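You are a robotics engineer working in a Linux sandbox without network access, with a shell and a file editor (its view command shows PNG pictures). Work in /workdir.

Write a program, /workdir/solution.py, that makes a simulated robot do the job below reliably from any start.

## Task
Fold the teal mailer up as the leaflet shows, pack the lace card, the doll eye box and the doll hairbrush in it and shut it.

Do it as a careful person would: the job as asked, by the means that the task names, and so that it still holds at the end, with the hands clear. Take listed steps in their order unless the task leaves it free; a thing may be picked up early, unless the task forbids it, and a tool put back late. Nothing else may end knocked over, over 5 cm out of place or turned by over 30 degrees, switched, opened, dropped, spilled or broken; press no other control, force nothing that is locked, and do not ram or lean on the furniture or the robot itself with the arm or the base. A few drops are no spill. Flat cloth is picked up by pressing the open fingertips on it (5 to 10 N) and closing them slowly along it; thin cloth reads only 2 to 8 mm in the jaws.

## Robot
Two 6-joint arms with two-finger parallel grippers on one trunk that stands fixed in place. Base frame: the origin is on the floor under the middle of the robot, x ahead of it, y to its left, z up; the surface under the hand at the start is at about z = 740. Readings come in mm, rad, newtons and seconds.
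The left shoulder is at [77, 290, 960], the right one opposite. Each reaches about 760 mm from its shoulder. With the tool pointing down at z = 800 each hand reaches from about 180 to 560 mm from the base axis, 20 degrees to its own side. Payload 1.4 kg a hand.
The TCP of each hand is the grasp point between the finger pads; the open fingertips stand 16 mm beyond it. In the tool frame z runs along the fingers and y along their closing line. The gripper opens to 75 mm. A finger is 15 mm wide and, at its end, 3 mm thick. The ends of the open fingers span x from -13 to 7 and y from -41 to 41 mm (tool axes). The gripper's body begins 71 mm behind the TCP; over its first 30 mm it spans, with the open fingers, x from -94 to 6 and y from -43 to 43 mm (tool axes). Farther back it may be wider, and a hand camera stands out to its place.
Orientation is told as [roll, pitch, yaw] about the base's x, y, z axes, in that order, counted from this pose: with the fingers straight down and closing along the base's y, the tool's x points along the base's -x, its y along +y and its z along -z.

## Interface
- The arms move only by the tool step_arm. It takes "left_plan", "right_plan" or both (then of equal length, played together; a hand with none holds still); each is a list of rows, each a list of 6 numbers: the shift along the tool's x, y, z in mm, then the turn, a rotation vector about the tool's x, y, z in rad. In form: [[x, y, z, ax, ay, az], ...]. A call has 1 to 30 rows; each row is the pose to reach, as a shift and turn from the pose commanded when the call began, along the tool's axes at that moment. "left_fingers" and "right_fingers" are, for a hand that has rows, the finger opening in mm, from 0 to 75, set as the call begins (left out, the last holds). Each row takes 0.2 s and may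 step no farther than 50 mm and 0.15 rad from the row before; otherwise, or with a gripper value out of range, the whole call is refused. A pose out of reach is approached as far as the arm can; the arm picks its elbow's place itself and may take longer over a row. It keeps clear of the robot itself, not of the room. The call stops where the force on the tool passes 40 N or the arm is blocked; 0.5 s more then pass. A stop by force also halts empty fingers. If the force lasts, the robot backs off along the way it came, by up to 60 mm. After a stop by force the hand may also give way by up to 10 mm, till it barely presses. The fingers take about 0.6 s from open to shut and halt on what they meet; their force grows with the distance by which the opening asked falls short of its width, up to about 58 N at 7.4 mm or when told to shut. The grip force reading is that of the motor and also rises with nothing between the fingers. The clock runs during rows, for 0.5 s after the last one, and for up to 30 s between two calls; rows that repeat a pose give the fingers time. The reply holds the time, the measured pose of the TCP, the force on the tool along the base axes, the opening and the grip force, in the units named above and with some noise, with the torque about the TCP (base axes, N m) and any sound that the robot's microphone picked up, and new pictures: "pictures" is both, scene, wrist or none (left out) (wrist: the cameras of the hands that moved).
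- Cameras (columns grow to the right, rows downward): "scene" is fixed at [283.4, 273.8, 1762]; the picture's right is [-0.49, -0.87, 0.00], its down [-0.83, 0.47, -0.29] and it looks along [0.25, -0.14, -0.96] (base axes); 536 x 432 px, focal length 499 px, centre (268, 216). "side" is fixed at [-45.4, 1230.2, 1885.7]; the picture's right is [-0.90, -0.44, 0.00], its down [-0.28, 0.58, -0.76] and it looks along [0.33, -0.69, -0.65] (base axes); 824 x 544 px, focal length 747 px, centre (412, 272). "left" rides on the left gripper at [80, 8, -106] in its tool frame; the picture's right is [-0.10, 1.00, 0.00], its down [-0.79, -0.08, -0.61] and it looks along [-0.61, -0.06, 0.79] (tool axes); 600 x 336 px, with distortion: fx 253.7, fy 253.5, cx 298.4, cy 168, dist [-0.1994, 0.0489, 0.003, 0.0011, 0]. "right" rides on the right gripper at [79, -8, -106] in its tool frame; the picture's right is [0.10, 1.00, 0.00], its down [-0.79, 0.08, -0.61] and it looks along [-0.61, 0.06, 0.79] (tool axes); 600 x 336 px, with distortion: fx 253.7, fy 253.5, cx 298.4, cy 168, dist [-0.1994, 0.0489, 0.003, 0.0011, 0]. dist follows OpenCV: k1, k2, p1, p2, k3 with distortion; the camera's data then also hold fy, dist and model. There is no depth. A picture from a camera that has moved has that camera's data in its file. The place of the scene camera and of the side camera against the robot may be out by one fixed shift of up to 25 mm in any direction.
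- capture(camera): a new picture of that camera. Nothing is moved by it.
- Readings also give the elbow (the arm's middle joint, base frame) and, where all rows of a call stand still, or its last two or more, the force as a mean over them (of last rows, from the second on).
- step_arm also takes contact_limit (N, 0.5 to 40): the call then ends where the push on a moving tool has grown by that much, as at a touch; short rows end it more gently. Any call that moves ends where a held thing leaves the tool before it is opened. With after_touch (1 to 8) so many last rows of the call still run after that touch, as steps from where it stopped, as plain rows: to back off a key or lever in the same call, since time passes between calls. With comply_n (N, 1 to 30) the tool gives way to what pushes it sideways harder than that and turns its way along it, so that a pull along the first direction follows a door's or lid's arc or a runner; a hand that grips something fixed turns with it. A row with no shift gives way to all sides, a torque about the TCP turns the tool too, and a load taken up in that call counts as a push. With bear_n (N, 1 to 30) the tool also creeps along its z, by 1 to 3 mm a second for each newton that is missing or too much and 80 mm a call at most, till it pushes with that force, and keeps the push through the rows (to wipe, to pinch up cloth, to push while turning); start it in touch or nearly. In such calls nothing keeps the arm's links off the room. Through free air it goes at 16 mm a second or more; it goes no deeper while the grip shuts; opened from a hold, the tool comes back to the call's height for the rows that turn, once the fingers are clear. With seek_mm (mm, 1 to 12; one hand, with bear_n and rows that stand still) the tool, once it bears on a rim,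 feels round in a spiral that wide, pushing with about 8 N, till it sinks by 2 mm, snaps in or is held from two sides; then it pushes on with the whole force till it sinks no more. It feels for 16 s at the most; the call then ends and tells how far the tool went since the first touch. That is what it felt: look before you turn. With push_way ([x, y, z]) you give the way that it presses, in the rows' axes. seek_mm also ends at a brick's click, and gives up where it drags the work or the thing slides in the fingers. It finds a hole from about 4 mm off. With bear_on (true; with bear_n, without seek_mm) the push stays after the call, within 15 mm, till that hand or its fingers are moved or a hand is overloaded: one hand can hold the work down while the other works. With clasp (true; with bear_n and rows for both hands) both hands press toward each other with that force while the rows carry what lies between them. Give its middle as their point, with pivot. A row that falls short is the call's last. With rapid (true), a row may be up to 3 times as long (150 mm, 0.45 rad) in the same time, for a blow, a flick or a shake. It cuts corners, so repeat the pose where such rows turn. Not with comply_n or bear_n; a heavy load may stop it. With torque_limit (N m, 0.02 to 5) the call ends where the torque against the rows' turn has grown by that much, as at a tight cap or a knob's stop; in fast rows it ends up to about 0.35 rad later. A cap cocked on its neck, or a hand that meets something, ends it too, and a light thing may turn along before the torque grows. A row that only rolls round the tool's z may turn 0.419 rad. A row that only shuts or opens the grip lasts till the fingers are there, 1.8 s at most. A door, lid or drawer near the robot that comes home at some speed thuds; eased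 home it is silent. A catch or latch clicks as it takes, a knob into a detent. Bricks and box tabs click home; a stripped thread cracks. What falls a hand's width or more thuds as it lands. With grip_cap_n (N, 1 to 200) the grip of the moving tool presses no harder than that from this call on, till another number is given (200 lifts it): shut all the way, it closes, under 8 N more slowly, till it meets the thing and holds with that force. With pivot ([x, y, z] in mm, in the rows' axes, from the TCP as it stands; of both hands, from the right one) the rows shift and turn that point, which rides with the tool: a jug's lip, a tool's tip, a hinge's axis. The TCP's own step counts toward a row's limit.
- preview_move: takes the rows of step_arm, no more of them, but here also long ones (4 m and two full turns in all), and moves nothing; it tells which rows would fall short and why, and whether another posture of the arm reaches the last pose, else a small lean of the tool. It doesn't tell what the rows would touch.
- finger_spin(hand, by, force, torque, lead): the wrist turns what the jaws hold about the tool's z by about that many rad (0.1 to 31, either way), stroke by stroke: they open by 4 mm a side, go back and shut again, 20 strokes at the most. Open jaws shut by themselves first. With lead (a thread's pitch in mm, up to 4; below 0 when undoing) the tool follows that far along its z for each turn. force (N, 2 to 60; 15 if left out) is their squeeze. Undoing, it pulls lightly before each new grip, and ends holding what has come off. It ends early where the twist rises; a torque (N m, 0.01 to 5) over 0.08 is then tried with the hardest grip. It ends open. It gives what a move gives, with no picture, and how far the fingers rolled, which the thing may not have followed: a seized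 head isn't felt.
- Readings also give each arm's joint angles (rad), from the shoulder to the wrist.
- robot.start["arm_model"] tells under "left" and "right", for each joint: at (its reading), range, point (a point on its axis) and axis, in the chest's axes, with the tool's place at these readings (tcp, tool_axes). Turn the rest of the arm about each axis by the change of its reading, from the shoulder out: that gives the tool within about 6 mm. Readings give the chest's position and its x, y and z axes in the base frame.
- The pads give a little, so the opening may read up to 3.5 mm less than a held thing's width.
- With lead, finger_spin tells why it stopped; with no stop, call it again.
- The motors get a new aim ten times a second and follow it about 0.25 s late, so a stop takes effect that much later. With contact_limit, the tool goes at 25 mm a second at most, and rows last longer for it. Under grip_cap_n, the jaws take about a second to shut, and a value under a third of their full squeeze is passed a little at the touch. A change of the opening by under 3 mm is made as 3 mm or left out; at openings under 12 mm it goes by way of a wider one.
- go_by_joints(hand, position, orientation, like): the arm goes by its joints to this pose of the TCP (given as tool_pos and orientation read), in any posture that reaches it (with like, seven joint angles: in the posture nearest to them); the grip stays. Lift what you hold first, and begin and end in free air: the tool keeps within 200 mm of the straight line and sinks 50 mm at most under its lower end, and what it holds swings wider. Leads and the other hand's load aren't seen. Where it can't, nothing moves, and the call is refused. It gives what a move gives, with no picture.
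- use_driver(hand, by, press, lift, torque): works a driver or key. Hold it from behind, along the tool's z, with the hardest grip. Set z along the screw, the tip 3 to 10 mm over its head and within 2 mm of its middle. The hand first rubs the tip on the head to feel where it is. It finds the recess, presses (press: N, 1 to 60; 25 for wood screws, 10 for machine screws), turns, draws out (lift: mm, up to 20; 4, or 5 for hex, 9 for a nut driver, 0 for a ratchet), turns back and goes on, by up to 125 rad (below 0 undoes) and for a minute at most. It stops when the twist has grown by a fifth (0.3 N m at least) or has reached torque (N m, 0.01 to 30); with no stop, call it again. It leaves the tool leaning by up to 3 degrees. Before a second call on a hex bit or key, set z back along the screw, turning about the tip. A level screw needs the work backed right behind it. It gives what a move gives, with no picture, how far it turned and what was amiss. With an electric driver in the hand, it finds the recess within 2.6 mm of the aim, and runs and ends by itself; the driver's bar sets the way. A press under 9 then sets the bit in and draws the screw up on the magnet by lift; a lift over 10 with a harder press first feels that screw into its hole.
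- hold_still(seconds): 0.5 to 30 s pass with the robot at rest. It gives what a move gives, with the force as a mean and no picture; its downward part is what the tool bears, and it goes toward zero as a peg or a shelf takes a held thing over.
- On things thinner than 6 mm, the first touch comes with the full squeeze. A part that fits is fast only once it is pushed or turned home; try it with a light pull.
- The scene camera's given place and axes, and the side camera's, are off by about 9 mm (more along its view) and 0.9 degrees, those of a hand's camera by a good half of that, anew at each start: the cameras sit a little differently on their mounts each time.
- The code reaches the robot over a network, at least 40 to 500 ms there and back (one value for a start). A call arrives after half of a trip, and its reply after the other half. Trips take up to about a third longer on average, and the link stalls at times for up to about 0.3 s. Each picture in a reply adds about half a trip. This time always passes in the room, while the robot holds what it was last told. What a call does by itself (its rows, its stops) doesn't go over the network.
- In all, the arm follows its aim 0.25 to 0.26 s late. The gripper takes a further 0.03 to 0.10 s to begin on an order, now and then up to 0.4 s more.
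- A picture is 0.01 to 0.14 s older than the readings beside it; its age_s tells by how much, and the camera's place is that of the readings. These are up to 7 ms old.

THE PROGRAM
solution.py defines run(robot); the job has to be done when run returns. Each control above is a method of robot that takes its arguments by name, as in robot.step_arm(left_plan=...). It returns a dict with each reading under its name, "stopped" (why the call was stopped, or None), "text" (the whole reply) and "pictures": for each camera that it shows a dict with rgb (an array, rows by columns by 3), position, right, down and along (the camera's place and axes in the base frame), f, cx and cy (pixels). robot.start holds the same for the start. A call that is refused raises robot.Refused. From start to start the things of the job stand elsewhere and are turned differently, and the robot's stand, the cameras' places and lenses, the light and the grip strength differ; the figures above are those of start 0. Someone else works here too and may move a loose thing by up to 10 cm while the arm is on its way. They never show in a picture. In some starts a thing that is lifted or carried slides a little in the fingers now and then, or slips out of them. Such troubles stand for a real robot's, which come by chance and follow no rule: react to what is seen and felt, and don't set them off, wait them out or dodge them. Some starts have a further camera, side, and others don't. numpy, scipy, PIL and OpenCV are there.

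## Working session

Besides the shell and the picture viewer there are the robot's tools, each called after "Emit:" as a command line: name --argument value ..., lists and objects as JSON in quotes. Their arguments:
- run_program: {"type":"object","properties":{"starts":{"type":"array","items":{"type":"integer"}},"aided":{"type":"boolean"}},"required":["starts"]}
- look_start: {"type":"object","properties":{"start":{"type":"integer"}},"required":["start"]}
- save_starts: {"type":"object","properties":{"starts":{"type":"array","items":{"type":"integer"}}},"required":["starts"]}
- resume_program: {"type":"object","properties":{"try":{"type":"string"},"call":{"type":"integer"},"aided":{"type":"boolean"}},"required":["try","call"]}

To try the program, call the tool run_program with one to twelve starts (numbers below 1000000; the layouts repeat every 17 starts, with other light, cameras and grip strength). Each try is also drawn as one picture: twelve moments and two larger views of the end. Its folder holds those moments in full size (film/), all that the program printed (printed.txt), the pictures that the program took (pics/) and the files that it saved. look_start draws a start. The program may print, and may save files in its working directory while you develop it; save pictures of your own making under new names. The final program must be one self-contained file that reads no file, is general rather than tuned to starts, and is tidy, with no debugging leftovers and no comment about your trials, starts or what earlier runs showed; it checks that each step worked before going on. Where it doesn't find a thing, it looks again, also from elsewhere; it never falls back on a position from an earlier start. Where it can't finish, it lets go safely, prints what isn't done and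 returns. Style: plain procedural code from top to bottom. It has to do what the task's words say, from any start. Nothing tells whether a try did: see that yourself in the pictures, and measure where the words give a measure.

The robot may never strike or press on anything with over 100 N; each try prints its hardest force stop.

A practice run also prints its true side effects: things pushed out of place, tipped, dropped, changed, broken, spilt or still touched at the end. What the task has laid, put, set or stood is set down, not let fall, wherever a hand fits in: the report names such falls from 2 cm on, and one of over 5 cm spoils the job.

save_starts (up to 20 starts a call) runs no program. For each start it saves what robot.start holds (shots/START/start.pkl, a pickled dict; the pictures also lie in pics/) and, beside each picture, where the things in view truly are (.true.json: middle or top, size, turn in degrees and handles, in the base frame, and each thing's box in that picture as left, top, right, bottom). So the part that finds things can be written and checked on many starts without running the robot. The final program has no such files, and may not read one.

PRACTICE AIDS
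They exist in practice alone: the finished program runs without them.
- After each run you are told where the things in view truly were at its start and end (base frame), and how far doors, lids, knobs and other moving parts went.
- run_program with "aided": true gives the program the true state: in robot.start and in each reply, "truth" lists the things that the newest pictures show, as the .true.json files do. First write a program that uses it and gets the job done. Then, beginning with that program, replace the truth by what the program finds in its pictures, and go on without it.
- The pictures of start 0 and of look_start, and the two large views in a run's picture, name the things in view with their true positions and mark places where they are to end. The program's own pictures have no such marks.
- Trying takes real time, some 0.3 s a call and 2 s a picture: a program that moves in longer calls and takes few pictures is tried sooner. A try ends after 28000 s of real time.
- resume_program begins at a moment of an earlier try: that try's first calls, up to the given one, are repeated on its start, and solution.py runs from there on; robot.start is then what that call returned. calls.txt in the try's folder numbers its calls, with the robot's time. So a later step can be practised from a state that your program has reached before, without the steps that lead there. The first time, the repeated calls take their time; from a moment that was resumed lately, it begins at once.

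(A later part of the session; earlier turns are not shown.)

```bash
cd /workdir && cat src/b_arm.py src/f_hand.py
```

```text
# ---------------------------------------------------------------- the arms' model

JOINTS, ELBOW = [0, 1, 3, 4, 5, 6], 2
CHEST = vec(0, 0, 960)
TIP = vec(-0.7, 0, 16)
STIFFNESS = vec(80, 80, 80, 10, 10, 10)
FRICTION = vec(4, 14.5, 11, 9, 7, 8) / 1000
# With the command much farther ahead of the tool than this, the robot takes the arm for blocked.
MOST_LEAD = 92.0
# What is estimated for an arm, as (expected, spread): joint offsets, flex under weight (rad per N m),
# backlash, the place of its base and the place of its camera on the mount.
ARM_GUESS = np.r_[np.zeros(6), vec(0, 0.75, 2.5, 9, 9, 0) / 1000, vec(3, 1.2, 1, 0.8, 1.6, 0.7) / 1000, np.zeros(12)]
ARM_SPREAD = np.r_[vec(8, 12, 12, 40, 30, 45) / 1000, vec(0.01, 0.5, 1, 3, 5, 0.01) / 1000, np.full(6, 0.001),
                   [12, 4, 2.5, 0.002, 0.002, 0.002], [4, 4, 8, 0.007, 0.007, 0.007]]


def read_pose(reply, hand):
    return frame(Rotation.from_euler("xyz", reply[hand + "_orientation"]).as_matrix() @ DOWN, reply[hand + "_tool_pos"])


def camera_pose(picture):
    return frame(squared_up(vec([picture["right"], picture["down"], picture["along"]]).T), picture["position"])


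def make_arm(start, hand):
    model = start["arm_model"][hand]
    arm = SimpleNamespace(
        at=vec(model["at"])[JOINTS], limits=vec(model["range"])[JOINTS], axes=unit(vec(model["axis"])[JOINTS]),
        points=vec(model["point"])[JOINTS] + CHEST, home=frame(squared_up(vec(model["tool_axes"]).T), model["tcp"] + CHEST),
        mount=inverse(read_pose(start, hand)) @ camera_pose(start["pictures"][hand]),
        errors=ARM_GUESS.copy(), commanded=read_pose(start, hand), opening=start[hand + "_grip_width"])
    arm.usable = arm.limits.copy()
    arm.usable[ELBOW, 0] = np.radians(21)
    arm.q, arm.aim, arm.way, arm.push = arm.at.copy(), arm.at.copy(), np.zeros(6), np.zeros(3)
    arm.extra, arm.contact, arm.load, arm.lost = np.zeros(3), TIP, np.zeros((0, 3)), True
    return arm


def forward(arm, q):
    """The TCP's pose as the motors read it, with each joint's axis and a point on it."""
    M, axes, points = np.eye(4), np.zeros((6, 3)), np.zeros((6, 3))
    for i in range(6):
        axes[i], points[i] = M[:3, :3] @ arm.axes[i], M[:3, :3] @ arm.points[i] + M[:3, 3]
        R = turn(arm.axes[i] * (q[i] - arm.at[i]))
        M = M @ frame(R, arm.points[i] - R @ arm.points[i])
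    return M @ arm.home, axes, points


def solve_joints(arm, goal, q):
    """Joint angles near q for a pose as the motors read it, and how far they miss it."""
    weights, q = vec(1, 1, 1, 200, 200, 200), np.array(q)
    for _ in range(60):
        M, axes, points = forward(arm, q)
        miss = np.r_[goal[:3, 3] - M[:3, 3], rotvec_of(goal[:3, :3] @ M[:3, :3].T)] * weights
        if np.linalg.norm(miss) < 0.02:
            break
        Jm = np.vstack([np.cross(axes, M[:3, 3] - points).T, axes.T]) * weights[:, None]
        step = np.linalg.solve(Jm.T @ Jm + 20 * np.eye(6), Jm.T @ miss)
        q = np.clip(q + step * min(1, 0.4 / (abs(step).max() + 1e-12)), *arm.limits.T)
    return q, np.linalg.norm(miss)


def weight_torques(arm, q):
    M, axes, points = forward(arm, q)
    links = [(1.47, 2, points[1:3].mean(0)), (0.98, 3, points[2:4].mean(0)), (0.47, 4, points[3:5].mean(0)),
             (0.4, 5, points[5]), (0.7, 6, apply(M, [-44, 0, -90]))]
    lever = np.stack([axes[:, 1], -axes[:, 0], np.zeros(6)], 1)
    torques = np.zeros(6)
    for mass, n, middle in links:
        torques[:n] += 9.81e-3 * mass * ((middle - points[:n]) * lever[:n]).sum(1)
    return torques


def base_pose(arm, errors, stand):
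    foot = frame(np.eye(3), arm.points[0])
    chest = frame(np.eye(3), CHEST)
    return chest @ nudge(stand) @ inverse(chest) @ foot @ nudge(errors[18:24]) @ inverse(foot)


def link_angles(errors, q, way, torques):
    return q + errors[:6] + errors[6:12] * torques - errors[12:18] * way


def true_pose(hand):
    """Where the TCP really is, by the last readings."""
    arm = S.arms[hand]
    q = link_angles(arm.errors, arm.q, arm.way, weight_torques(arm, arm.q))
    return base_pose(arm, arm.errors, S.stand) @ forward(arm, q)[0]


def true_mount(arm):
    return arm.mount @ nudge(arm.errors[24:30])


def motor_angles(hand, goal, near):
    """The motor angles, backlash aside, that bring the TCP to a true pose, and how far they miss it."""
    arm = S.arms[hand]
    seed = np.clip(near, *arm.usable.T) + arm.errors[:6]
    q, miss = solve_joints(arm, inverse(base_pose(arm, arm.errors, S.stand)) @ goal, seed)
    q = q - arm.errors[:6] - arm.errors[6:12] * weight_torques(arm, q)
    return q, miss + 200 * np.abs(q - np.clip(q, *arm.usable.T)).sum()


# ---------------------------------------------------------------- moving

def call(name, **arguments):
    """Runs a control of the robot and keeps its readings."""
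    try:
        reply = getattr(S.robot, name)(**arguments)
    except S.robot.Refused as refusal:
        raise Trouble(f"{name} was refused: {refusal}") from None
    if "left_tool_pos" in reply:
        S.reply = reply
        S.clicks += reply["text"].count("click")
        for hand, arm in S.arms.items():
            arm.q = solve_joints(arm, read_pose(reply, hand), vec(reply[hand + "_joint angles"])[JOINTS])[0]
            arm.way = np.clip((arm.aim - arm.q) / (0.5 * FRICTION), -1, 1)
    return reply


def part_way(A, B, share):
    return frame(turn(share * rotvec_of(B[:3, :3] @ A[:3, :3].T)) @ A[:3, :3], A[:3, 3] + share * (B[:3, 3] - A[:3, 3]))


def between(A, B, step, angle=0.1):
    """Even poses from A (left out) to B."""
    twist = twist_of(inverse(A) @ B)
    n = int(max(1, np.ceil(np.linalg.norm(twist[:3]) / step), np.ceil(np.linalg.norm(twist[3:]) / angle)))
    return [part_way(A, B, i / n) for i in range(1, n + 1)]


def lose_command(*hands):
    """Notes that the robot has changed the commanded poses; they are near the measured ones."""
    for hand in hands:
        arm = S.arms[hand]
        arm.commanded, arm.aim, arm.lost = read_pose(S.reply, hand), arm.q.copy(), True


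def send(aims, fingers=None, jolts=0, **options):
    """Plays lists of motor aims, one list a hand, in as many calls as they need.

    Card that comes free between the fingers ends a call; unless a thing is being carried, the rest is then played on.
    So it is, more gently, after as many stops by force as jolts are expected.
    """
    rows, S.working = {hand: [] for hand in aims}, next(iter(aims))
    for i in range(max(len(a) for a in aims.values())):
        legs = {hand: (rows[hand][-1] if i else (S.arms[hand].commanded, None), a[min(i, len(a) - 1)]) for hand, a in aims.items()}
        legs = {hand: (last[0], forward(S.arms[hand], aim)[0], aim) for hand, (last, aim) in legs.items()}
        n = max(len(between(A, B, 48, 0.145)) for A, B, _ in legs.values())
        for hand, (A, B, aim) in legs.items():
            rows[hand] += [(part_way(A, B, k / n), aim) for k in range(1, n + 1)]
    for first in range(0, len(next(iter(rows.values()))), 30):
        arguments = dict(options)
        for hand in aims:
            arm, part = S.arms[hand], rows[hand][first:first + 30]
            arguments[hand + "_plan"] = [twist_of(inverse(arm.commanded) @ pose).tolist() for pose, _ in part]
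            arm.commanded, arm.aim = part[-1][0], solve_joints(arm, *part[-1])[0]
            if fingers and fingers.get(hand) is not None:
                arguments[hand + "_fingers"] = arm.opening = float(fingers[hand])
        reply = call("step_arm", **arguments)
        if reply["stopped"]:
            done = first + int((re.findall(r"row (\d+)", reply["stopped"]) or [1])[0]) - 1
            rest = {hand: [aim for _, aim in rows[hand][done:]] for hand in aims}
            rest.update({hand: list(np.linspace(arm.q, arm.aim, 5)[1:]) for hand, arm in S.arms.items() if hand not in aims})
            lose_command(*HANDS)
            if "left the tool" in reply["stopped"] and not any(len(arm.load) for arm in S.arms.values()):
                return send(rest, fingers, jolts, **options)
            if "force on the tool" in reply["stopped"] and jolts:
                rest.update({hand: [aim + (S.arms[hand].q - aim) / 4 for aim in rest[hand]] for hand in aims})
                return send(rest, fingers, jolts - 1, **options)
            raise Trouble(reply["stopped"])
        for hand in aims:
            if f"{hand} hand out of reach" in reply["text"]:
                lose_command(hand)
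                S.caution += 8
                raise Trouble(f"the {hand} arm was held back")
    return reply


def out_of_reach(hand, pose):
    """The trouble of a pose out of reach; for the next try the mailer is to lie a little nearer or farther."""
    away = (pose[:3, 3] - S.arms[hand].points[0]) * (1, 1, 0)
    S.aside = np.clip(S.aside + 7 * unit(away) * np.sign(360 - np.linalg.norm(away)), -15, 15)
    return Trouble(f"the {hand} hand cannot reach {pose[:3, 3].round()}")


def aims_along(hand, path, pushes):
    """Motor aims that lead the TCP through true poses in spite of friction and backlash, exerting these forces."""
    arm = S.arms[hand]
    lash = arm.errors[12:18]
    before, way, aims = arm.q - lash * arm.way, arm.way.copy(), []
    for pose, force in zip(path, pushes):
        q, miss = motor_angles(hand, pose, before)
        if miss > 3:
            raise out_of_reach(hand, pose)
        way = np.clip(way + (q - before) / 0.0012, -1, 1)
        M, axes, points = forward(arm, q)
        levers = np.cross(axes, apply(M, arm.contact) - points)
        lead = levers @ force / 1000 / STIFFNESS
        lead *= MOST_LEAD / max(MOST_LEAD, np.linalg.norm(lead @ levers))
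        aims.append(np.clip(q + way * (FRICTION + lash) + lead, *arm.usable.T))
        before = q
    arm.goal, arm.push = path[-1], pushes[-1]
    return aims


def rows_to(hand, poses, step, push):
    """Poses and forces, row by row, of straight lines through poses; push (N) is one force for all or one for each."""
    arm, path, pushes = S.arms[hand], [], []
    last, last_force = arm.goal, arm.push
    for pose, force in zip(poses, np.broadcast_to(np.zeros(3) if push is None else push, (len(poses), 3))):
        leg = between(last, pose, step, min(0.13, 0.03 + step / 200))
        leg += [pose] * (int(np.linalg.norm(force - last_force) / 2) - len(leg))
        path += leg
        pushes += list(np.linspace(last_force, force, len(leg) + 1)[1:])
        last, last_force = pose, force
    return path, pushes


def follow(hand, poses, step=20, fingers=None, push=None, rest=1, **options):
    """Moves in straight lines through true poses, step mm to a row."""
    path, pushes = rows_to(hand, poses, step, push)
    return send({hand: aims_along(hand, path + path[-1:] * rest, pushes + pushes[-1:] * rest)}, {hand: fingers}, **options)


def settle(hand, within=0.8):
    """Works off what is left between the hand and its goal in free air."""
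    arm = S.arms[hand]
    for _ in range(4):
        if np.linalg.norm(true_pose(hand)[:3, 3] - arm.goal[:3, 3]) < within:
            break
        short = motor_angles(hand, arm.goal, arm.q)[0] - (arm.q - arm.errors[12:18] * arm.way)
        pushing = np.sign(short) * (arm.aim - arm.q) > 0.5 * FRICTION
        aim = np.where(pushing, arm.aim + short, arm.q + short + 0.85 * np.sign(short) * FRICTION)
        send({hand: [np.where(abs(short) > 0.001, aim, arm.aim)] * 2})


def jump(hand, pose):
    """Goes to a true pose by the joints, which also makes the commanded pose known."""
    arm = S.arms[hand]
    arm.aim = motor_angles(hand, pose, arm.q)[0]
    target = forward(arm, arm.aim)[0]
    angles = Rotation.from_matrix(target[:3, :3] @ DOWN).as_euler("xyz")
    call("go_by_joints", hand=hand, position=target[:3, 3].tolist(), orientation=angles.tolist(), like=np.insert(arm.aim, 2, 0).tolist())
    arm.commanded, arm.goal, arm.lost = target, pose, False


def fingertip(hand):
    return apply(true_pose(hand), TIP)


def guide(hand, poses, axes, pushes, most, step=8, fingers=None, slack=24):
    """Leads the fingertips through poses against a load, pushing harder where they trail, by slack mm at most.

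    The pushes expected and the most that is added to them (N) are given along each pose's own axes.
    """
    arm, count = S.arms[hand], len(poses)
    for pose, R, push in zip(poses, np.broadcast_to(axes, (count, 3, 3)), np.broadcast_to(pushes, (count, 3))):
        follow(hand, [pose], step=step, fingers=fingers, push=R @ (push + arm.extra), rest=0)
        lag = apply(pose, TIP) - fingertip(hand)
        if np.linalg.norm(lag) > slack:
            raise Trouble(f"the {hand} fingers are held up")
        M, joints, points = forward(arm, arm.q)
        levers = np.cross(joints, apply(M, TIP) - points)
        give = levers.T @ (levers / STIFFNESS[:, None]) / 1000
        more = 0.7 * np.linalg.solve(give + 1.5 * np.eye(3), lag)
        arm.extra = np.clip(arm.extra + R.T @ more, -vec(most), most)
# ---------------------------------------------------------------- keeping clear

def make_hand_balls():
    """Balls that fill the hand (tool frame): middle, radius and the sign with which each follows the opening."""
    balls = []
    for z, back, thick in ((14, -7.5, 3.3), (6, -10, 4), (-4, -17, 5), (-15, -27, 7), (-28, -39, 11), (-44, -55, 19), (-62, -90, 20)):
        for x in np.linspace(back + thick / 2, 8 - thick / 2, 2 + int((8 - back) / max(thick, 9))):
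            balls += [(x, s * thick / 2, z, thick / 2, s) for s in (-1, 1)]
    balls += [(x, y, -86, 16, 0) for x in np.linspace(-80, -8, 4) for y in np.linspace(-31, 31, 4)]
    balls += [(-44, 0, z, 32, 0) for z in (-115, -140, -166)] + [(-82, 0, -112, 16, 0)]
    balls += [(x, 0, z, 8, 0) for x, z in ((0, -120), (20, -119), (40, -118), (60, -117))] + [(88, 0, -113, 22, 0)]
    return vec(balls)


HAND_BALLS = make_hand_balls()
THING_BALL = 10.0
PLATFORM = (vec(-300, -430, 815), vec(150, 430, 892), 0)


def make_panel_sides():
    """For each panel, the lines (normal, distance) around it."""
    sides = np.zeros((len(PANELS), 8, 3))
    for number, panel in enumerate(PANELS.values()):
        hull = cv2.convexHull(panel.outline.astype(np.float32))[:, 0].astype(float)
        normals = unit(np.roll(hull, -1, 0) - hull)[:, ::-1] * (1, -1)
        sides[number] = np.c_[normals, (normals * hull).sum(1)][np.arange(8) % len(hull)]
    return sides


PANEL_SIDES = make_panel_sides()


def arm_balls(hand, q, opening):
    """The middles and radii of balls that fill a hand and its arm at these motor angles."""
    arm = S.arms[hand]
    M, axes, points = forward(arm, link_angles(arm.errors, q, 0, weight_torques(arm, q)))
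    middles = apply(M, np.vstack([HAND_BALLS[:, :3] + np.outer(HAND_BALLS[:, 4], (0, opening / 2, 0)), arm.load]))
    along = unit(points[3] - points[2])
    over = np.cross(along, axes[2])
    bend = points[2] + 60 * (0.97 * over + 0.24 * along) * np.sign(np.dot(over, points[2] - points[1]) + 1e-9)
    links = [(points[4] + 25 * SIDES[hand] * axes[4], 38), (points[3], 38), ((points[3] + points[4]) / 2, 36), (points[2], 50)]
    links += [(bend + t * (points[3] - bend), 36) for t in np.linspace(0, 0.8, 5)]
    links += [(points[1] + t * (points[2] - points[1]), 45) for t in (0.3, 0.55, 0.8)]
    middles = np.vstack([middles, [p for p, _ in links]])
    return apply(base_pose(arm, arm.errors, S.stand), middles), np.r_[HAND_BALLS[:, 3], [THING_BALL] * len(arm.load), [r for _, r in links]]


def panel_gaps(poses, middles, radii):
    """The gap between each panel and each ball."""
    local = np.einsum("pji,pnj->pni", poses[:, :3, :3], middles - poses[:, None, :3, 3])
    beside = (np.einsum("pki,pni->pnk", PANEL_SIDES[..., :2], local[..., :2]) - PANEL_SIDES[:, None, :, 2]).max(2)
    return np.hypot(np.maximum(beside, 0), np.maximum(abs(local[..., 2] - CARD / 2) - CARD / 2, 0)) - radii


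def box_gaps(box, middles, radii):
    """The gap between each ball and a box (low corner, high corner, thickness of a rounded skin)."""
    return np.linalg.norm(middles - np.clip(middles, box[0], box[1]), axis=1) - box[2] - radii


def guarded_balls(hand, aim):
    """Balls along an arm's commanded pose, as large as the robot keeps clear of its other arm."""
    M, _, points = forward(S.arms[hand], aim)
    middles = np.vstack([np.linspace(points[2], points[3], 7), np.linspace(points[3], points[4], 3)[1:],
                         np.linspace(points[5], apply(M, [-44, 0, -70]), 3)])
    return middles, np.r_[[66] * 7, [48] * 5]


def balls_gap(a, b):
    return (cdist(a[0], b[0]) - a[1][:, None] - b[1]).min()


def other(hand):
    return HANDS[1 - HANDS.index(hand)]


def thing_balls(name, place):
    """The middles of balls that fill a thing where it lies."""
    half = vec(SIZES[name]) / 2 - THING_BALL + 1
    return apply(on_table(*place), [(u, v, 8) for u in np.linspace(-half[0], half[0], 5) for v in (-half[1], half[1])])


def things_gap(middles, radii, but=None):
    gaps = [(cdist(thing_balls(name, place), middles) - radii).min() for name, place in S.things.items() if name != but]
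    return min(gaps, default=np.inf) - THING_BALL


def surroundings(hand, target=None):
    """A function that tells how much room a hand and its arm have at given motor angles and opening.

    With a thing as their target, the fingers may touch that and the table.
    """
    poses, mate = vec(list(panel_poses(S.mailer).values())), S.arms[other(hand)]
    mate_balls, mate_guard = arm_balls(other(hand), mate.q, mate.opening), guarded_balls(other(hand), mate.aim)
    first = (HAND_BALLS[:, 2] > -35).sum() if target else 0

    def room(q, opening):
        middles, radii = arm_balls(hand, q, opening)
        gaps = [(middles[:, 2] - TABLE - radii)[first:].min(), panel_gaps(poses, middles, radii).min(), things_gap(middles, radii, target),
                balls_gap((middles, radii), mate_balls) - 10, balls_gap(guarded_balls(hand, q), mate_guard) + 10,
                box_gaps(PLATFORM, middles[:-3], radii[:-3]).min() - 21]
        return min(gaps + [box_gaps(box, middles, radii).min() for box in S.obstacles])
    return room


def joint_line(a, b):
    count = int(np.ceil(max(abs(b - a) / vec(0.07, 0.07, 0.08, 0.12, 0.12, 0.14)))) + 1
    return list(np.linspace(a, b, count + 1)[1:])


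def posture(hand, pose):
    """The motor angles for a true pose, or None where it is out of reach."""
    arm = S.arms[hand]
    wrist = apply(pose, [-44, 0, -166]) - arm.points[0]
    if np.hypot(*wrist[:2]) > 610:
        return None
    heading = arm.axes[0, 2] * np.arctan2(wrist[1], wrist[0])
    for seed in (arm.q, *[vec(heading, 0.5, 1.6, 0.6, 1.57, roll) for roll in (0, 1.5, -1.5)]):
        q, miss = motor_angles(hand, pose, seed)
        if miss < 1:
            return q
    return None


def find_way(hand, ends, opening, margin):
    """Motor angles on a way between two ends (motor angles, pose) that keeps a margin from everything, or None."""
    room, random, stops = surroundings(hand), np.random.default_rng(S.caution), [q for q, _ in ends]
    slack = [(q, room(q, opening)) for q in stops]

    def link(a, b):
        clear = all(room(q, opening) > min([margin] + [gap - 2 + margin * abs(q - e).max() for e, gap in slack]) for q in joint_line(a, b))
        return clear * (1e-3 + np.linalg.norm(b - a))

    links = vec([[0, link(*stops)], [0, 0]])
    for attempt in range(70):
        lengths, previous = dijkstra(links, directed=False, indices=0, return_predecessors=True)
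        if np.isfinite(lengths[1]):
            aims, at = [], 1
            while at:
                aims, at = joint_line(stops[previous[at]], stops[at]) + aims, previous[at]
            return aims
        q, pose = ends[attempt % 2]
        stop = motor_angles(hand, raised(pose, random.normal(0, 40, 3) + (UP - pose[:3, 2]) * random.uniform(0, 120)), q)[0]
        if attempt % 5 == 4:
            stop = stop + (motor_angles(hand, PARKED[hand], stops[0])[0] - stop) * random.uniform(0.3, 1, 6)
        stop = np.clip(stop, *(S.arms[hand].usable + (0.15, -0.15)).T)
        if room(stop, opening) > margin:
            links = np.pad(links, (0, 1))
            for i in {0, 1, *np.argsort([np.linalg.norm(s - stop) for s in stops])[:6].tolist()}:
                links[i, -1] = link(stops[i], stop)
            stops.append(stop)
    return None


def travel(hand, pose, fingers=None):
    """Takes a hand through free air to a true pose, by a detour where the direct way is too tight.

    The other hand makes way if it is idle. Fingers open or close only half way there, so that they catch nothing they have just left.
    """
    arm, end = S.arms[hand], posture(hand, pose)
    if end is None:
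        raise out_of_reach(hand, pose)
    mate = other(hand)
    guard = guarded_balls(mate, S.arms[mate].aim)
    in_way = min(balls_gap(guarded_balls(hand, q), guard) for q in np.linspace(arm.q, end, 6)[1:]) < 35 + S.caution
    if in_way and fingertip(mate)[2] > TABLE + 200 and not len(S.arms[mate].load) and pose is not PARKED[hand]:
        travel(mate, PARKED[mate])
    for margin in sorted({22 + S.caution, 22, 15, 9}, reverse=True):
        aims = find_way(hand, [(arm.q, true_pose(hand)), (end, pose)], max(fingers or 0, arm.opening), margin)
        if aims:
            aims += [end + np.sign(end - ([arm.q] + aims)[-2]) * (FRICTION + arm.errors[12:18])] * 2
            arm.goal, arm.push, arm.extra = pose, np.zeros(3), np.zeros(3)
            if fingers is not None and abs(fingers - arm.opening) > 10 and fingertip(hand)[2] < TABLE + 200:
                send({hand: aims[:len(aims) // 2]})
                aims = aims[len(aims) // 2:]
            return send({hand: aims}, {hand: fingers})
    raise Trouble(f"the {hand} hand finds no free way to {pose[:3, 3].round()}")


# ---------------------------------------------------------------- placing the fingertips

def attitude(pointing, camera_side):
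    """The tool's axes for fingers that point one way, with the hand's camera (tool x) toward another."""
    z = unit(pointing)
    x = unit(camera_side - z * np.dot(camera_side, z))
    return vec([x, np.cross(z, x), z]).T


def leaning(way, degrees):
    """Pointing down, and by so many degrees along a level way."""
    return unit(way) * np.sin(np.radians(degrees)) - UP * np.cos(np.radians(degrees))


def tip_at(R, point, tip=TIP):
    return frame(R, vec(point) - R @ tip)
```

```bash
cd /workdir && cat src/g_fold.py src/l_run.py src/f_look.py; python3 dev/tr.py 129.1017 860 890 lace_card | tail -40
```

```text
# ---------------------------------------------------------------- working on the mailer

def spot(u, v, z):
    """A point given in the mailer's frame."""
    return apply(on_table(*S.mailer.place), [u, v, z])


def way(u, v, z=0.0):
    """A direction given in the mailer's frame."""
    return on_table(*S.mailer.place)[:3, :3] @ vec(u, v, z)


def bearing(degrees):
    """A level direction, counted from the mailer's u toward its v."""
    return way(np.cos(np.radians(degrees)), np.sin(np.radians(degrees)))


def aimed(heading, lean, camera):
    """The tool's axes for fingers that lean toward one bearing with the camera toward another."""
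    return attitude(leaning(bearing(heading), lean), bearing(camera))


def slanted(along, across, camera):
    """The tool's axes for fingers that lean by so many degrees toward the mailer's u and v."""
    return attitude(way(*np.tan(np.radians([along, across])), -1), bearing(camera))


def resting(R, point, opening=0.0):
    """The pose in which the middle of the fingertips is over a point and their lowest corner as high as it."""
    corners = vec([(x, y, 0) for x in (-6.8, 6.7) for y in (-opening / 2 - 3.3, opening / 2 + 3.3)]) @ R.T
    return tip_at(R, point - UP * corners[:, 2].min())


def press_down(hand, R, point, opening=0.0, force=12.0):
    """Sets the fingertips on a point and leaves them pressing there."""
    pose = resting(R, point, opening)
    travel(hand, raised(pose, 28 * UP), opening)
    make_sure(hand)
    follow(hand, [raised(pose, 6 * UP)], step=8)
    follow(hand, [pose, pose], step=2, push=[0 * UP, -force * UP])


def lift_off(hand, height=28):
    pose = tip_at(S.arms[hand].goal[:3, :3], fingertip(hand))
    follow(hand, [pose, raised(pose, height * UP)], step=12)


# Where a fingertip may bear on the blank to slide it, on the hand's own side: the panel, u and how far out.
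DRAG_POINTS = [("{} outer", 0, 145), ("{} outer", 42, 145), ("{} outer", -42, 145), ("{} back ear", 100, 120), ("lid", 190, 60),
               ("front", -100, 60), ("floor", -35, 65), ("floor", 35, 65), ("floor", 10, 0)]


def drag_paths(hand, goal, choices, opening=0, lean=0):
    """Yields the poses in which a hand's fingertips can slide the blank to a place, with the motor angles at both ends.

    They go a little beyond the place, as they slip on the card. The hand may lean toward its camera's side.
    """
    s, room, poses = SIDES[hand], surroundings(hand), panel_poses(S.mailer)
    for (panel, u, v), camera in product(choices, (90 * s, -90 * s, 130, -130, 180)):
        x, _, z = apply(poses[panel.format(hand)], (u, v * s, 0))
        if z > TABLE + 7 or x < S.station[0] + TABLE_EDGE + 10 + opening / 2:
            continue
        grip = inverse(poses["floor"]) @ resting(aimed(camera + 180, lean, camera), spot(u, v * s, CARD))
        shift = (on_table(*goal) @ grip - poses["floor"] @ grip)[:3, 3]
        beyond = unit(shift) * min(0.45 * np.linalg.norm(shift), 10)
        path = [raised(on_table(*(S.mailer.place + t * (goal - S.mailer.place))) @ grip, t * beyond) for t in np.linspace(0, 1, 8)]
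        postures = [posture(hand, pose) for pose in (raised(path[0], 8 * UP), raised(path[0], 30 * UP), raised(path[-1], 30 * UP))]
        if all(q is not None for q in postures) and room(postures[0], opening) > 4:
            if min(box_gaps(PLATFORM, *arm_balls(hand, q, 0))[:-3].min() for q in postures) > 45:
                yield path, postures[1:]


def plan_drag(goal):
    """The paths toward a place or half way there, and their end: for both hands if they have room, else for one with open fingers."""
    for stop in (goal, (S.mailer.place + goal) / 2):
        rights = list(drag_paths("right", stop, DRAG_POINTS))
        for left, left_ends in drag_paths("left", stop, DRAG_POINTS if rights else []):
            for right, right_ends in rights:
                gaps = [(balls_gap(guarded_balls("left", a), guarded_balls("right", b)), balls_gap(arm_balls("left", a, 0), arm_balls("right", b, 0)))
                        for a, b in zip(left_ends, right_ends)]
                if np.min(gaps) > 30 and np.linalg.norm(apply(left[0], TIP) - apply(right[0], TIP)) > 120:
                    return {"left": left, "right": right}, stop
    choices = ("floor", 0, 0), ("floor", -10, 45), ("{} outer", -10, 135)
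    for stop, choice, lean, hand in product((goal, stop), choices, (0, 20), HANDS):
        for path, _ in drag_paths(hand, stop, [choice], 70, lean):
            return {hand: path}, stop
    raise Trouble("neither hand gets at the blank")


def drag(goal):
    """Slides the blank toward a place under the fingertips."""
    (paths, goal), aims = plan_drag(goal), {}
    opening, force = (0, 6) if len(paths) == 2 else (70, 9)
    for hand, path in paths.items():
        press_down(hand, path[0][:3, :3], apply(path[0], TIP), opening, force)
    count = max(len(between(*path[:2], 7, 0.04)) for path in paths.values())
    for hand, path in paths.items():
        rows = [part_way(A, B, k / count) for A, B in zip(path, path[1:]) for k in range(1, count + 1)]
        pushes = [force * (0.45 * unit(path[-1][:3, 3] - path[0][:3, 3]) - UP)] * (len(rows) + 5)
        aims[hand] = aims_along(hand, rows[:1] * 2 + rows + rows[-1:] * 3, pushes)
    send(aims)
    S.mailer.place = S.mailer.place + 0.8 * (goal - S.mailer.place)
    for hand in paths:
        lift_off(hand)


def panel_at(name, angle):
    """A panel's pose with its own fold at another angle."""
    return panel_poses(refolded({name: angle}))[name]


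def sweep(hand, name, points, attitudes, angles, pushes, most):
    """Leads the fingertips round a crease with a point of its panel, or one for each angle; forces are along the flat blank's axes."""
    poses = [panel_at(name, angle) for angle in angles]
    tips = map(apply, poses, np.broadcast_to(points, (len(poses), 3)))
    guide(hand, list(map(tip_at, map(attitudes, angles), tips)), [M[:3, :3] for M in poses], pushes, most)
    S.mailer.angles[name] = angles[-1]


def bear(hand, *forces):
    """Presses with one force after the other, from wherever the fingertips have got to."""
    for force in forces:
        follow(hand, [tip_at(S.arms[hand].goal[:3, :3], fingertip(hand))], step=8, push=force)


def turned(pose, point, rotation):
    """A pose turned about a point by a rotation vector."""
    R = turn(rotation)
    return frame(R, point - R @ point) @ pose


def pinch_poses(name, point, R, span, angles):
    """Poses of a hand with one fingertip beside a flap's edge and the other on its crease, as it tilts about that."""
    axis = way(*PANELS[name].axis)
    out = np.cross(UP, axis)
    middle = spot(*point, 0) - out * (span / 2 - 1.5)
    start = turned(resting(R, middle, span + 5), middle + out * span / 2, -axis * CARD / span)
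    return [turned(start, middle - out * (span / 2 + 3) + CARD * UP, axis * np.radians(angle)) for angle in angles]


def pinch_up(hand, name, point, R, end, span, lean_in):
    """Raises a flat flap: pinches it between its edge and its crease and tilts the hand.

    The arm may lean inward meanwhile with some N, which keeps the finger on the crease from sliding.
    """
    poses = pinch_poses(name, point, R, span, np.r_[0, 0.3, np.linspace(6, end, 8), 0.62 * end])
    inward = lean_in * np.cross(way(*PANELS[name].axis), UP)
    travel(hand, raised(poses[0], 28 * UP), span + 5)
    make_sure(hand)
    follow(hand, [raised(poses[0], 6 * UP)], step=8)
    settle(hand)
    follow(hand, poses[:2], step=2, push=[0 * UP, -15 * UP])
    follow(hand, poses[1:2], push=inward - 15 * UP, fingers=span - 10, rest=7, grip_cap_n=9)
    follow(hand, poses[2:-1], step=14, push=inward - 13 * UP)
    follow(hand, poses[-1:], step=14, push=-8 * UP)
    follow(hand, poses[-1:], push=-8 * UP, fingers=75, rest=1, grip_cap_n=200)
    follow(hand, [poses[-1], raised(poses[-1], -30 * poses[-1][:3, 2])], step=12)
    S.mailer.angles[name] = 0.57 * end - 7


# ---------------------------------------------------------------- the job

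def fold(name, least, step, *arguments):
    """Repeats a step till the pictures show a fold at so many degrees or more; a side has to be latched as well."""
    for tries_left in range(5, -1, -1):
        if S.mailer.angles[name] >= least and ("outer" not in name or is_latched(name.split()[0])):
            S.aside = np.zeros(3)
            return
        if not tries_left:
            raise Trouble(f"the mailer's {name} would not fold")
        try:
            step(*arguments)
        except Trouble as trouble:
            back_off(trouble)
        look([name])


def do_job():
    for name in ("front", "left inner", "left wing"):
        fold(name, 11, crease, name)
    fold("back", 35, lift_back_wall)
    fold("back", 72, bend_back_wall)
    fold("right inner", 11, crease, "right inner")
    fold("front", 73, fold_front_wall)
    fold("back", 68, bend_back_wall)
    for name in ("right front ear", "right back ear", "left front ear", "left back ear"):
        fold(name, 72, fold_ear, name)
    for side in HANDS:
        fold(f"{side} outer", 80, fold_side, side)
    for name in LOOKS:
        pack(name)
    for side in HANDS:
        fold(f"{side} wing", 82, fold_wing, side)
    fold("tuck", 50, bend_tuck)
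    fold("lid", 83, shut_lid)


def run(robot):
    begin(robot)
    try:
        get_ready()
        do_job()
    except Trouble as trouble:
        back_off(trouble)
        print("Not finished:", trouble)
# ---------------------------------------------------------------- looking

# Where the right hand looks down on the table from: x, y, its camera's bearing and its lean away from that.
LOOKOUTS = [(410, -10, 90, -5), (420, -170, 90, -5), (400, -340, -90, -5), (330, -120, 180, 0), (450, -150, 200, 15)]


def high_pose(x, y, camera, lean, height):
    toward = turn([0, 0, np.radians(camera)])[:, 0]
    return tip_at(attitude(leaning(-toward, lean), toward), (x, y, TABLE + height))


def has_room(hand, pose):
    q = posture(hand, pose)
    return q is not None and surroundings(hand)(q, 0) > 28


def views_from(hand, lookouts):
    views = []
    for pose in [high_pose(*lookout, 210) for lookout in lookouts]:
        if has_room(hand, pose):
            travel(hand, pose, 0)
            call("hold_still", seconds=0.5)
            views.append(take_view(hand))
    return views


def stand_by(*hands):
    """Takes hands to where they are out of the way and their cameras see the mailer."""
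    for hand in hands:
        s = SIDES[hand]
        points = np.linspace(S.mailer.place[:2] + (-40, 160 * s), (300, 260 * s), 4)
        poses = [high_pose(*point, camera * s, 10, 230) for point in points for camera in (70, 95)]
        travel(hand, next((pose for pose in poses if has_room(hand, pose)), PARKED[hand]), 0)
        if S.arms[hand].lost:
            jump(hand, S.arms[hand].goal)


def look(changed=(), hands=HANDS):
    """Reads the mailer's place and folds, of which some may have changed; searches for it if need be. Gives the views."""
    for _ in range(3):
        try:
            stand_by(*hands)
        except Trouble as trouble:
            if hands != HANDS:
                raise
            back_off(trouble)
            continue
        call("hold_still", seconds=0.5)
        views, known = [take_view(name) for name in (*hands, "scene")], S.mailer
        results = [(read_mailer(views, changed), S.mailer)]
        for view in views[::-1]:
            if results[-1][0] > 0.8:
                break
            S.mailer = refolded({}, known)
            S.mailer.place = search_mailer(view, known.place[2] + np.radians(np.arange(-45, 46, 3)))[0]
            results.append((read_mailer(views, changed), S.mailer))
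        share, S.mailer = max(results, key=lambda result: result[0])
        if share > 0.7:
            return views
        changed = FOLDS
    raise Trouble("the mailer could not be made out")


def make_sure(hand):
    """Checks from close by that the mailer is still where it was last seen."""
    view = take_view(hand)
    found, expected = rim_counts([view], [view.camera], S.mailer, PANELS, 6)
    if found.sum() < 0.45 * expected.sum() - 10:
        raise Trouble("the mailer is not where it was")


def find_things(names, views=()):
    """Finds things in these views (but the left hand's, which is too far off), or else from one lookout after the other."""
    missing, lookouts = list(names), list(LOOKOUTS)
    while missing:
        for name in list(missing):
            fits = [locate_thing(view, name, vec(S.station[0] + 30, -160), 310) for view in views if view.name != "left"]
            fit, place = max(fits, key=lambda result: result[0], default=(0, None))
            if fit > SURE:
                S.things[name] = place
                missing.remove(name)
        if missing and not lookouts:
            raise Trouble(f"the {missing[0]} was not found")
        if missing:
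            views = views_from("right", [lookouts.pop(0)])


def withdraw(hand):
    """Stops a hand pressing; it lets go of the card, or puts a thing back where it took it, and rises."""
    arm, width = S.arms[hand], S.reply[hand + "_grip_width"]
    arm.goal, arm.push, arm.extra, arm.contact = true_pose(hand), np.zeros(3), np.zeros(3), TIP
    if len(arm.load):
        if width > 5 and "left the tool" not in str(S.reply["stopped"]):
            return put_on_table(*S.taken)
        S.dropped.add(S.taken[0])
    arm.load = np.zeros((0, 3))
    if fingertip(hand)[2] < TABLE + 215:
        inward = unit((arm.points[0] - fingertip(hand)) * (1, 1, 0)) * (arm.q[ELBOW] < 0.9)
        send({hand: [arm.q] * 4}, {hand: min(width + 20 * (width > min(arm.opening + 1, 6)), 75)}, grip_cap_n=200)
        for back in (72, 45, 20):
            pose = raised(arm.goal, (98 - back) * UP - back * arm.goal[:3, 2] + 15 * inward)
            q = posture(hand, pose)
            if q is not None and box_gaps(PLATFORM, *arm_balls(hand, q, 0))[:-3].min() > 25:
                return follow(hand, [pose], step=10)


def back_off(trouble):
    """Withdraws both hands, first the one that moved last, as the other may be holding the mailer down."""
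    print("Backing off:", trouble)
    waiting = [S.working, other(S.working)]
    for hand in waiting * 3:
        try:
            if hand in waiting:
                withdraw(hand)
                waiting.remove(hand)
        except Trouble as more:
            print("Backing off:", more)


860 l 347 234 230 w0 F-2 0 0 | r 397 -98 18 w44 F-1 -1 2 | 388 79 741 y1 lace card=400 -93 763 
861 l 347 234 230 w0 F-1 0 -1 | r 392 -101 3 w44 F-4 -2 9 | 388 79 741 y1 lace card=394 -97 748 
862 l 347 234 230 w0 F-2 2 0 | r 399 -99 7 w57 F-2 -2 2 | 388 79 741 y1 lace card=394 -97 748 
863 l 347 234 230 w0 F-1 1 0 | r 396 -98 51 w57 F0 0 -2 | 388 79 741 y1 lace card=394 -97 748 
864 l 345 232 230 w0 F4 0 2 | r 397 -98 51 w57 F0 0 -2 | 388 79 741 y1 lace card=394 -97 748 
865 l 345 232 230 w0 F2 0 1 | r 385 -100 134 w57 F-4 -4 -3 | 388 79 741 y1 lace card=394 -97 748 
866 l 345 232 230 w0 F3 0 2 | r 346 -87 229 w0 F-1 -1 -1 | 388 79 741 y1 lace card=394 -97 748 
867 l 345 232 230 w0 F3 1 2 | r 346 -87 229 w0 F-3 -2 -2 | 388 79 741 y1 lace card=394 -97 748 
871 l 345 232 230 w0 F2 0 1 | r 346 -87 229 w0 F-2 -2 -2 | 388 79 741 y1 lace card=394 -97 748 
872 l 345 232 230 w0 F2 0 0 | r 389 -98 47 w75 F-1 0 2 | 388 79 741 y1 lace card=394 -97 748 
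874 l 235 430 265 w0 F3 2 4 | r 389 -99 47 w75 F0 0 2 | 388 79 741 y1 lace card=394 -97 748 
875 l 233 433 265 w0 F1 1 1 | r 389 -99 47 w75 F0 1 1 | 388 79 741 y1 lace card=394 -97 748 
876 l 233 433 265 w0 F2 0 1 | r 393 -103 25 w70 F0 0 2 | 388 79 741 y1 lace card=394 -97 748 
877 l 233 433 265 w0 F2 0 2 | r 394 -103 26 w70 F0 0 -2 | 388 79 741 y1 lace card=394 -97 748 
878 l 233 433 265 w0 F2 2 1 | r 396 -100 27 w70 F0 0 -2 | 388 79 741 y1 lace card=394 -97 748 
879 l 233 433 265 w0 F2 2 1 | r 396 -100 28 w70 F3 1 -1 | 388 79 741 y1 lace card=394 -97 748 
880 l 232 433 265 w0 F2 0 1 | r 394 -103 26 w70 F0 1 3 | 388 79 741 y1 lace card=394 -97 748 
881 l 232 433 265 w0 F2 1 2 | r 388 -103 3 w70 F-1 -1 6 | 388 79 741 y1 lace card=394 -97 748 
882 l 232 433 265 w0 F2 0 1 | r 390 -103 3 w44 F-4 0 5 | 388 79 741 y1 lace card=394 -96 748 
883 l 232 433 265 w0 F1 2 1 | r 394 -101 49 w44 F0 0 -2 | 388 79 741 y1 lace card=398 -95 794 
884 l 232 432 265 w0 F0 0 0 | r 367 -198 145 w17 F-3 0 -1 | 388 79 741 y1 lace card=374 -163 757 
885 l 233 432 265 w0 F1 -1 1 | r 367 -196 145 w37 F1 0 0 | 388 79 741 y1 lace card=374 -163 757 
886 l 233 432 265 w0 F0 1 1 | r 344 -205 240 w37 F0 1 0 | 388 79 741 y1 lace card=374 -163 757 
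887 l 344 237 230 w0 F-5 1 -3 | r 345 -206 240 w37 F1 0 -2 | 388 79 741 y1 lace card=374 -163 757 
888 l 345 234 227 w0 F-4 2 -1 | r 345 -206 240 w37 F-1 0 -2 | 388 79 741 y1 lace card=374 -163 757 
889 l 346 234 228 w0 F-1 0 -1 | r 345 -206 240 w37 F1 0 -1 | 388 79 741 y1 lace card=374 -163 757 
890 l 346 234 228 w0 F0 0 0 | r 346 -88 229 w0 F-3 -3 -3 | 388 79 741 y1 lace card=374 -163 757 
```

```bash
cd /workdir && sed -n 878,890p runs/129_start1017/calls.txt | cut -c1-400; ls runs/129_start1017; cat runs/129_start1017/printed.txt | tail -20; cat dev/harness.py; cat dev/show.py
```

```text
878 1697.5 s step_arm
879 1698.8 s step_arm
880 1700.0 s step_arm
881 1702.5 s step_arm
882 1705.1 s step_arm
883 1707.6 s step_arm
884 1711.0 s step_arm
885 1712.8 s step_arm
886 1716.0 s step_arm
887 1722.9 s step_arm
888 1724.1 s step_arm
889 1725.2 s go_by_joints
890 1730.5 s step_arm
calls.txt
ck_110.pkl
ck_138.pkl
ck_164.pkl
ck_183.pkl
ck_201.pkl
ck_222.pkl
ck_243.pkl
ck_264.pkl
ck_302.pkl
ck_342.pkl
ck_362.pkl
ck_383.pkl
ck_403.pkl
ck_439.pkl
ck_467.pkl
ck_496.pkl
ck_523.pkl
ck_551.pkl
ck_558.pkl
ck_661.pkl
ck_668.pkl
ck_737.pkl
ck_761.pkl
ck_787.pkl
ck_813.pkl
ck_841.pkl
ck_871.pkl
ck_896.pkl
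ck_913.pkl
ck_930.pkl
ck_947.pkl
ck_964.pkl
ck_985.pkl
film
film.png
log.pkl
out.txt
pics
printed.txt
solution.py
real 1338 cpu 149 sim 2038.0
# ---- development harness (not part of the final program)
import pickle, os, time, json, copy, traceback
np.set_printoptions(precision=1, suppress=True, linewidth=200)
import builtins; QUIET=[True]; _out=open('out.txt','w')
def print(*a,**k):
    builtins.print(*a,**k,file=_out,flush=True)
    if not QUIET[0]: builtins.print(*a,**k)
LOG=[]; NCALL=[0]; TRUTH={}; VIEWS=[]; DEBUG=set(); STOP=[None]
I=lambda x:' '.join(f'{v:.0f}' for v in x)
def tname(k): return k.replace(' wall top',' top').replace(' wall','').replace('lid wing','wing').replace('tuck flap','tuck')
short=lambda k:''.join(w[0].upper() for w in k.split()[:-1])+k.split()[-1]
_call=call
def call(name,**a):
    r=_call(name,**a); NCALL[0]+=1
    for t in r.get('truth',[]): TRUTH[tname(t['name'].replace('teal mailer ',''))]=dict(t,n=NCALL[0])
    if r.get('stopped') and 'left the tool' not in r['stopped']: print('STOPPED',NCALL[0],r['stopped'])
    for l in r['text'].split('\n'):
        if 'out of reach' in l: print('  REACH',NCALL[0],l[:6],l[55:160])
        if any(w in l.lower() for w in('sound','click','thud','heard')): print('  SOUND',NCALL[0],l)
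    LOG.append(dict(n=NCALL[0],name=name,r={k:v for k,v in r.items() if k!='pictures'},true={h:true_pose(h) for h in HANDS},q={h:S.arms[h].q.copy() for h in HANDS},aim={h:S.arms[h].aim.copy() for h in HANDS},goal={h:getattr(S.arms[h],'goal',None) for h in HANDS}))
    return r
_take=take_view
def take_view(name):
    v=_take(name); v.n=NCALL[0]; v.truth={k:t for k,t in TRUTH.items() if t['n']==NCALL[0]}
    w=copy.copy(v); del w.teal,w.bright,w.tint,w.free; w.mailer=copy.deepcopy(S.mailer); w.hands={h:true_pose(h) for h in HANDS}; w.qs={h:S.arms[h].q.copy() for h in HANDS}; w.openings={h:S.reply[h+'_grip_width'] for h in HANDS}; VIEWS.append(w); return v
def checkpoint():
    call('hold_still',seconds=0.5)
    pickle.dump({k:v for k,v in vars(S).items() if k!='robot'},open(f'ck_{NCALL[0]}.pkl','wb')); return NCALL[0]
def restore(robot):
    import glob
    for f in sorted(glob.glob('/workdir/runs/*/ck_[0-9]*.pkl'),reverse=True):
        if os.path.basename(f)!='ck_%d.pkl'%RESUME[1] or os.path.basename(os.path.dirname(f))!=RESUME[0]: continue
        vars(S).update(pickle.load(open(f,'rb'))); S.robot=robot; NCALL[0]=RESUME[1]
        for a in S.arms.values(): a.lost=getattr(a,'lost',True)
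        S.dropped=getattr(S,'dropped',set()); S.caution=getattr(S,'caution',0); S.working=getattr(S,'working','right'); S.aside=getattr(S,'aside',np.zeros(3))
        if abs(robot.start['time_s']-S.reply['time_s'])>.3: print('TIME MISMATCH',robot.start['time_s'],S.reply['time_s'])
        return
    raise SystemExit('no checkpoint')
def dump(): pickle.dump(dict(log=LOG,views=VIEWS,S={k:v for k,v in vars(S).items() if k!='robot'}),open('log.pkl','wb'))
def note(label,cams=('scene',),only=None):
    n0=NCALL[0]; [take_view(c) for c in cams]
    m=TRUTH.get('teal mailer',{}); A={k:t['now'] for k,t in TRUTH.items() if 'now' in t and t['n']>n0 and k in FOLDS}
    print(f"  {label} [{NCALL[0]}] {I(m.get('centre',[]))} y{m.get('yaw',0)+90:.0f} t{m.get('tilt')}",' '.join(f"{short(k)}={a:.0f}" for k,a in sorted(A.items()) if abs(a)>1.5 and (not only or any(o in k for o in only))))
def here(h): return apply(inverse(on_table(*S.mailer.place)),fingertip(h))
def rep(h,s,c=('side',),only=None): note(f'{s} push {I(S.arms[h].push)}|tip {I(here(h))}|lag {I(apply(S.arms[h].goal,TIP)-fingertip(h))}|w{S.reply[h+"_grip_width"]:.0f}',c,only)
SHARE=[]; _read=read_mailer
def read_mailer(*a,**k): r=_read(*a,**k); SHARE.append(r); return r
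_look=look; LAST={}; LAGS={}
def look(changed=(),hands=HANDS):
    n0=NCALL[0]; SHARE.clear(); who=traceback.extract_stack(limit=2)[0].name
    try: views=_look(changed,hands)
    finally:
        m=TRUTH.get('teal mailer'); A=S.mailer.angles; p=S.mailer.place
        T={k:t['now'] for k,t in TRUTH.items() if 'now' in t and t['n']>n0 and k in FOLDS}
        off=f" off {I(p[:2]-m['centre'][:2])} {np.degrees(p[2])-90-m['yaw']:.0f}"+(f" TILT{m['tilt']}" if m.get('tilt') else '') if m and m['n']>n0 else ''
        show=[k for k in FOLDS if k in changed or abs(A[k]-T.get(k,A[k]))>5 or abs(A[k]-LAST.get(k,0))>6]; LAST.update(A)
        print(f"{who[:9]} t{S.reply['time_s']:.0f} ({I(p[:2])} {np.degrees(p[2]):.0f}){off} s"+','.join('%.0f'%(100*s) for s in SHARE),' '.join(f"{short(k)}={A[k]:.0f}"+(f"/{T[k]:.0f}" if k in T else '') for k in show),*[f'{k[:6]}~{v:.0f}' for k,v in LAGS.items()],end=' '); LAGS.clear()
    print('ck',checkpoint() if len(hands)==2 else '-')
    if STOP[0] and STOP[0](): raise SystemExit
    return views
_sure=make_sure
def make_sure(hand):
    view=take_view(hand); f,e=rim_counts([view],[view.camera],S.mailer,PANELS,6)
    if f.sum()<.75*e.sum(): print('  sure',NCALL[0],f.sum(),e.sum())
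    if f.sum()<0.45*e.sum()-10: raise Trouble("the mailer is not where it was")
_locate=locate_thing; FITS=[]
def locate_thing(view,name,middle,reach):
    f,p=_locate(view,name,middle,reach); t=TRUTH.get(name); FITS.append(f"{name[-4:]}:{view.name[0]}{100*f:.0f}"+(f"({I(p[:2]-t['centre'][:2])} {wrap(np.degrees(p[2])-t['yaw'],360 if 'brush' in name else 180):.0f})" if t else '')); return f,p
def flush(label):
    print(' ',label,*FITS); FITS.clear()
_find=find_things
def find_things(*a,**k):
    try: _find(*a,**k)
    finally: flush('find')
_pick=pick_up
def pick_up(name,grasp,doubt):
    try: _pick(name,grasp,doubt)
    finally: flush(f"pick[{NCALL[0]}] c{grasp.cost:.1f} p{grasp.pitch} t{grasp.turn} w{S.reply['right_grip_width']:.0f}")
_back=back_off
def back_off(trouble):
    print('  at',NCALL[0],[f.name for f in traceback.extract_tb(trouble.__traceback__)][1:],end=' '); _back(trouble)
_ready=get_ready
def get_ready():
    _ready(); print('ready',len(S.sightings),'station',I(S.station),'ck',checkpoint())
_run=run; RESUME=None
def run(robot):
    t=time.time()
    try:
        if RESUME: restore(robot); main()
        else: _run(robot)
    except SystemExit: pass
    except Trouble as e: print('TROUBLE',e)
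    except Exception: print(traceback.format_exc()); builtins.print('CRASH')
    finally: dump(); QUIET[0]=False; print('real',round(time.time()-t),'cpu',round(time.process_time()),'sim',S.reply['time_s'])
def main(): do_job()
_guide=guide; WATCH=dict(every=0,cams=('scene',),only=None,n=0)
def guide(hand,poses,axes,pushes,most,step=8,fingers=None,slack=24):
    c=len(poses)
    for pose,R,push in zip(poses,np.broadcast_to(axes,(c,3,3)),np.broadcast_to(pushes,(c,3))):
        try: _guide(hand,[pose],R,push,most,step,fingers,slack); WATCH['n']+=1
        finally: who=[f.name for f in traceback.extract_stack() if f.name not in('sweep','guide','lead_side')][-1]; LAGS[who]=max(LAGS.get(who,0),np.linalg.norm(apply(pose,TIP)-fingertip(hand)))
        if WATCH['every'] and (WATCH['n']-1)%WATCH['every']==0: rep(hand,hand[0],WATCH['cams'],WATCH['only'])
def end_of(side,label,cams=('scene','side')):
    n0=NCALL[0]
    for c in cams:
        take_view(c)
        if all(TRUTH.get(f'{side} {k}',{}).get('n',0)>n0 for k in('outer','top','inner')): break
    A={k:TRUTH[k]['now'] for k in FOLDS if k in TRUTH and TRUTH[k]['n']>n0 and 'now' in TRUTH[k]}; g=lambda k:A.get(f'{side} {k}',np.nan)
    o,t,i=np.radians([g('outer'),g('top'),g('inner')]); v=73*np.cos(o)+7*np.cos(o+t)+70.2*np.cos(o+t+i); z=73*np.sin(o)+7*np.sin(o+t)+70.2*np.sin(o+t+i)
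    print(f"  {label} [{NCALL[0]}] o{g('outer'):.0f} t{g('top'):.0f} i{g('inner'):.0f} end {v+7:.1f} {z-2.8:.1f} | tip {I(here(side))} w{S.reply[side+'_grip_width']:.1f} g{S.reply[side+'_grip_force']:.0f} F{I(S.reply[side+'_contact_force'])} clicks {S.clicks}")
_job=do_job
def do_job():
    _job(); n0=NCALL[0]
    for c in ('scene','left','right')+(('side',) if 'side' in S.robot.start.get('pictures',{}) or RESUME else ()):
        try: take_view(c)
        except Trouble: pass
    g=lambda k:(f"{TRUTH[k]['now']:.0f}"+('' if TRUTH[k]['n']>n0 else '?')) if k in TRUTH and 'now' in TRUTH[k] else '-'
    print('END',*[f'{short(k)}={g(k)}' for k in FOLDS])
_pack0=pack
def pack(name):
    if name not in S.packed: _pack0(name)
_walls=read_walls
def read_walls(hand):
    p0=S.mailer.place.copy(); K=['front','back','right front ear','right back ear']; n0=NCALL[0]; SHARE.clear(); m=_walls(hand)
    print('  walls',n0,'shift',I(m.place[:2]-p0[:2]),'|',I([m.angles[k] for k in K]),'s%.0f'%(100*SHARE[-1]),'tip',I(here(hand)),*(['true',I([TRUTH[k]['now'] if TRUTH[k]['n']>n0 else -1 for k in K])] if TRUTH else [])); return m
import sys; sys.path.insert(0,'/workdir/dev')
from util import *
if __name__=='__main__':
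    # show.py run cols scale crop(x0,y0,x1,y1|-) n | lo-hi[:cam] ...
    V=load(sys.argv[1])['views']; cols=int(sys.argv[2]); sc=float(sys.argv[3]); crop=sys.argv[4]; ims=[]
    for a in sys.argv[5:]:
        r=a.split(':'); lo,hi=map(int,(r[0].split('-')*2)[:2])
        for v in V:
            if lo<=v.n<=hi and (len(r)<2 or v.name in r[1]):
                im=v.picture['rgb']
                if v.name in('left','right'): im=im[::-1,::-1]
                if crop!='-': x0,y0,x1,y1=map(int,crop.split(',')); im=im[y0:y1,x0:x1]
                im=cv2.resize(im,None,fx=sc,fy=sc,interpolation=cv2.INTER_CUBIC if sc>1 else cv2.INTER_AREA); im=(255*(im/255)**.8).astype(np.uint8)
                cv2.putText(im,f'{v.n} {v.name}',(3,14),0,.5,(255,255,0),1); ims.append(im)
    wr('a',grid(ims,cols))
```

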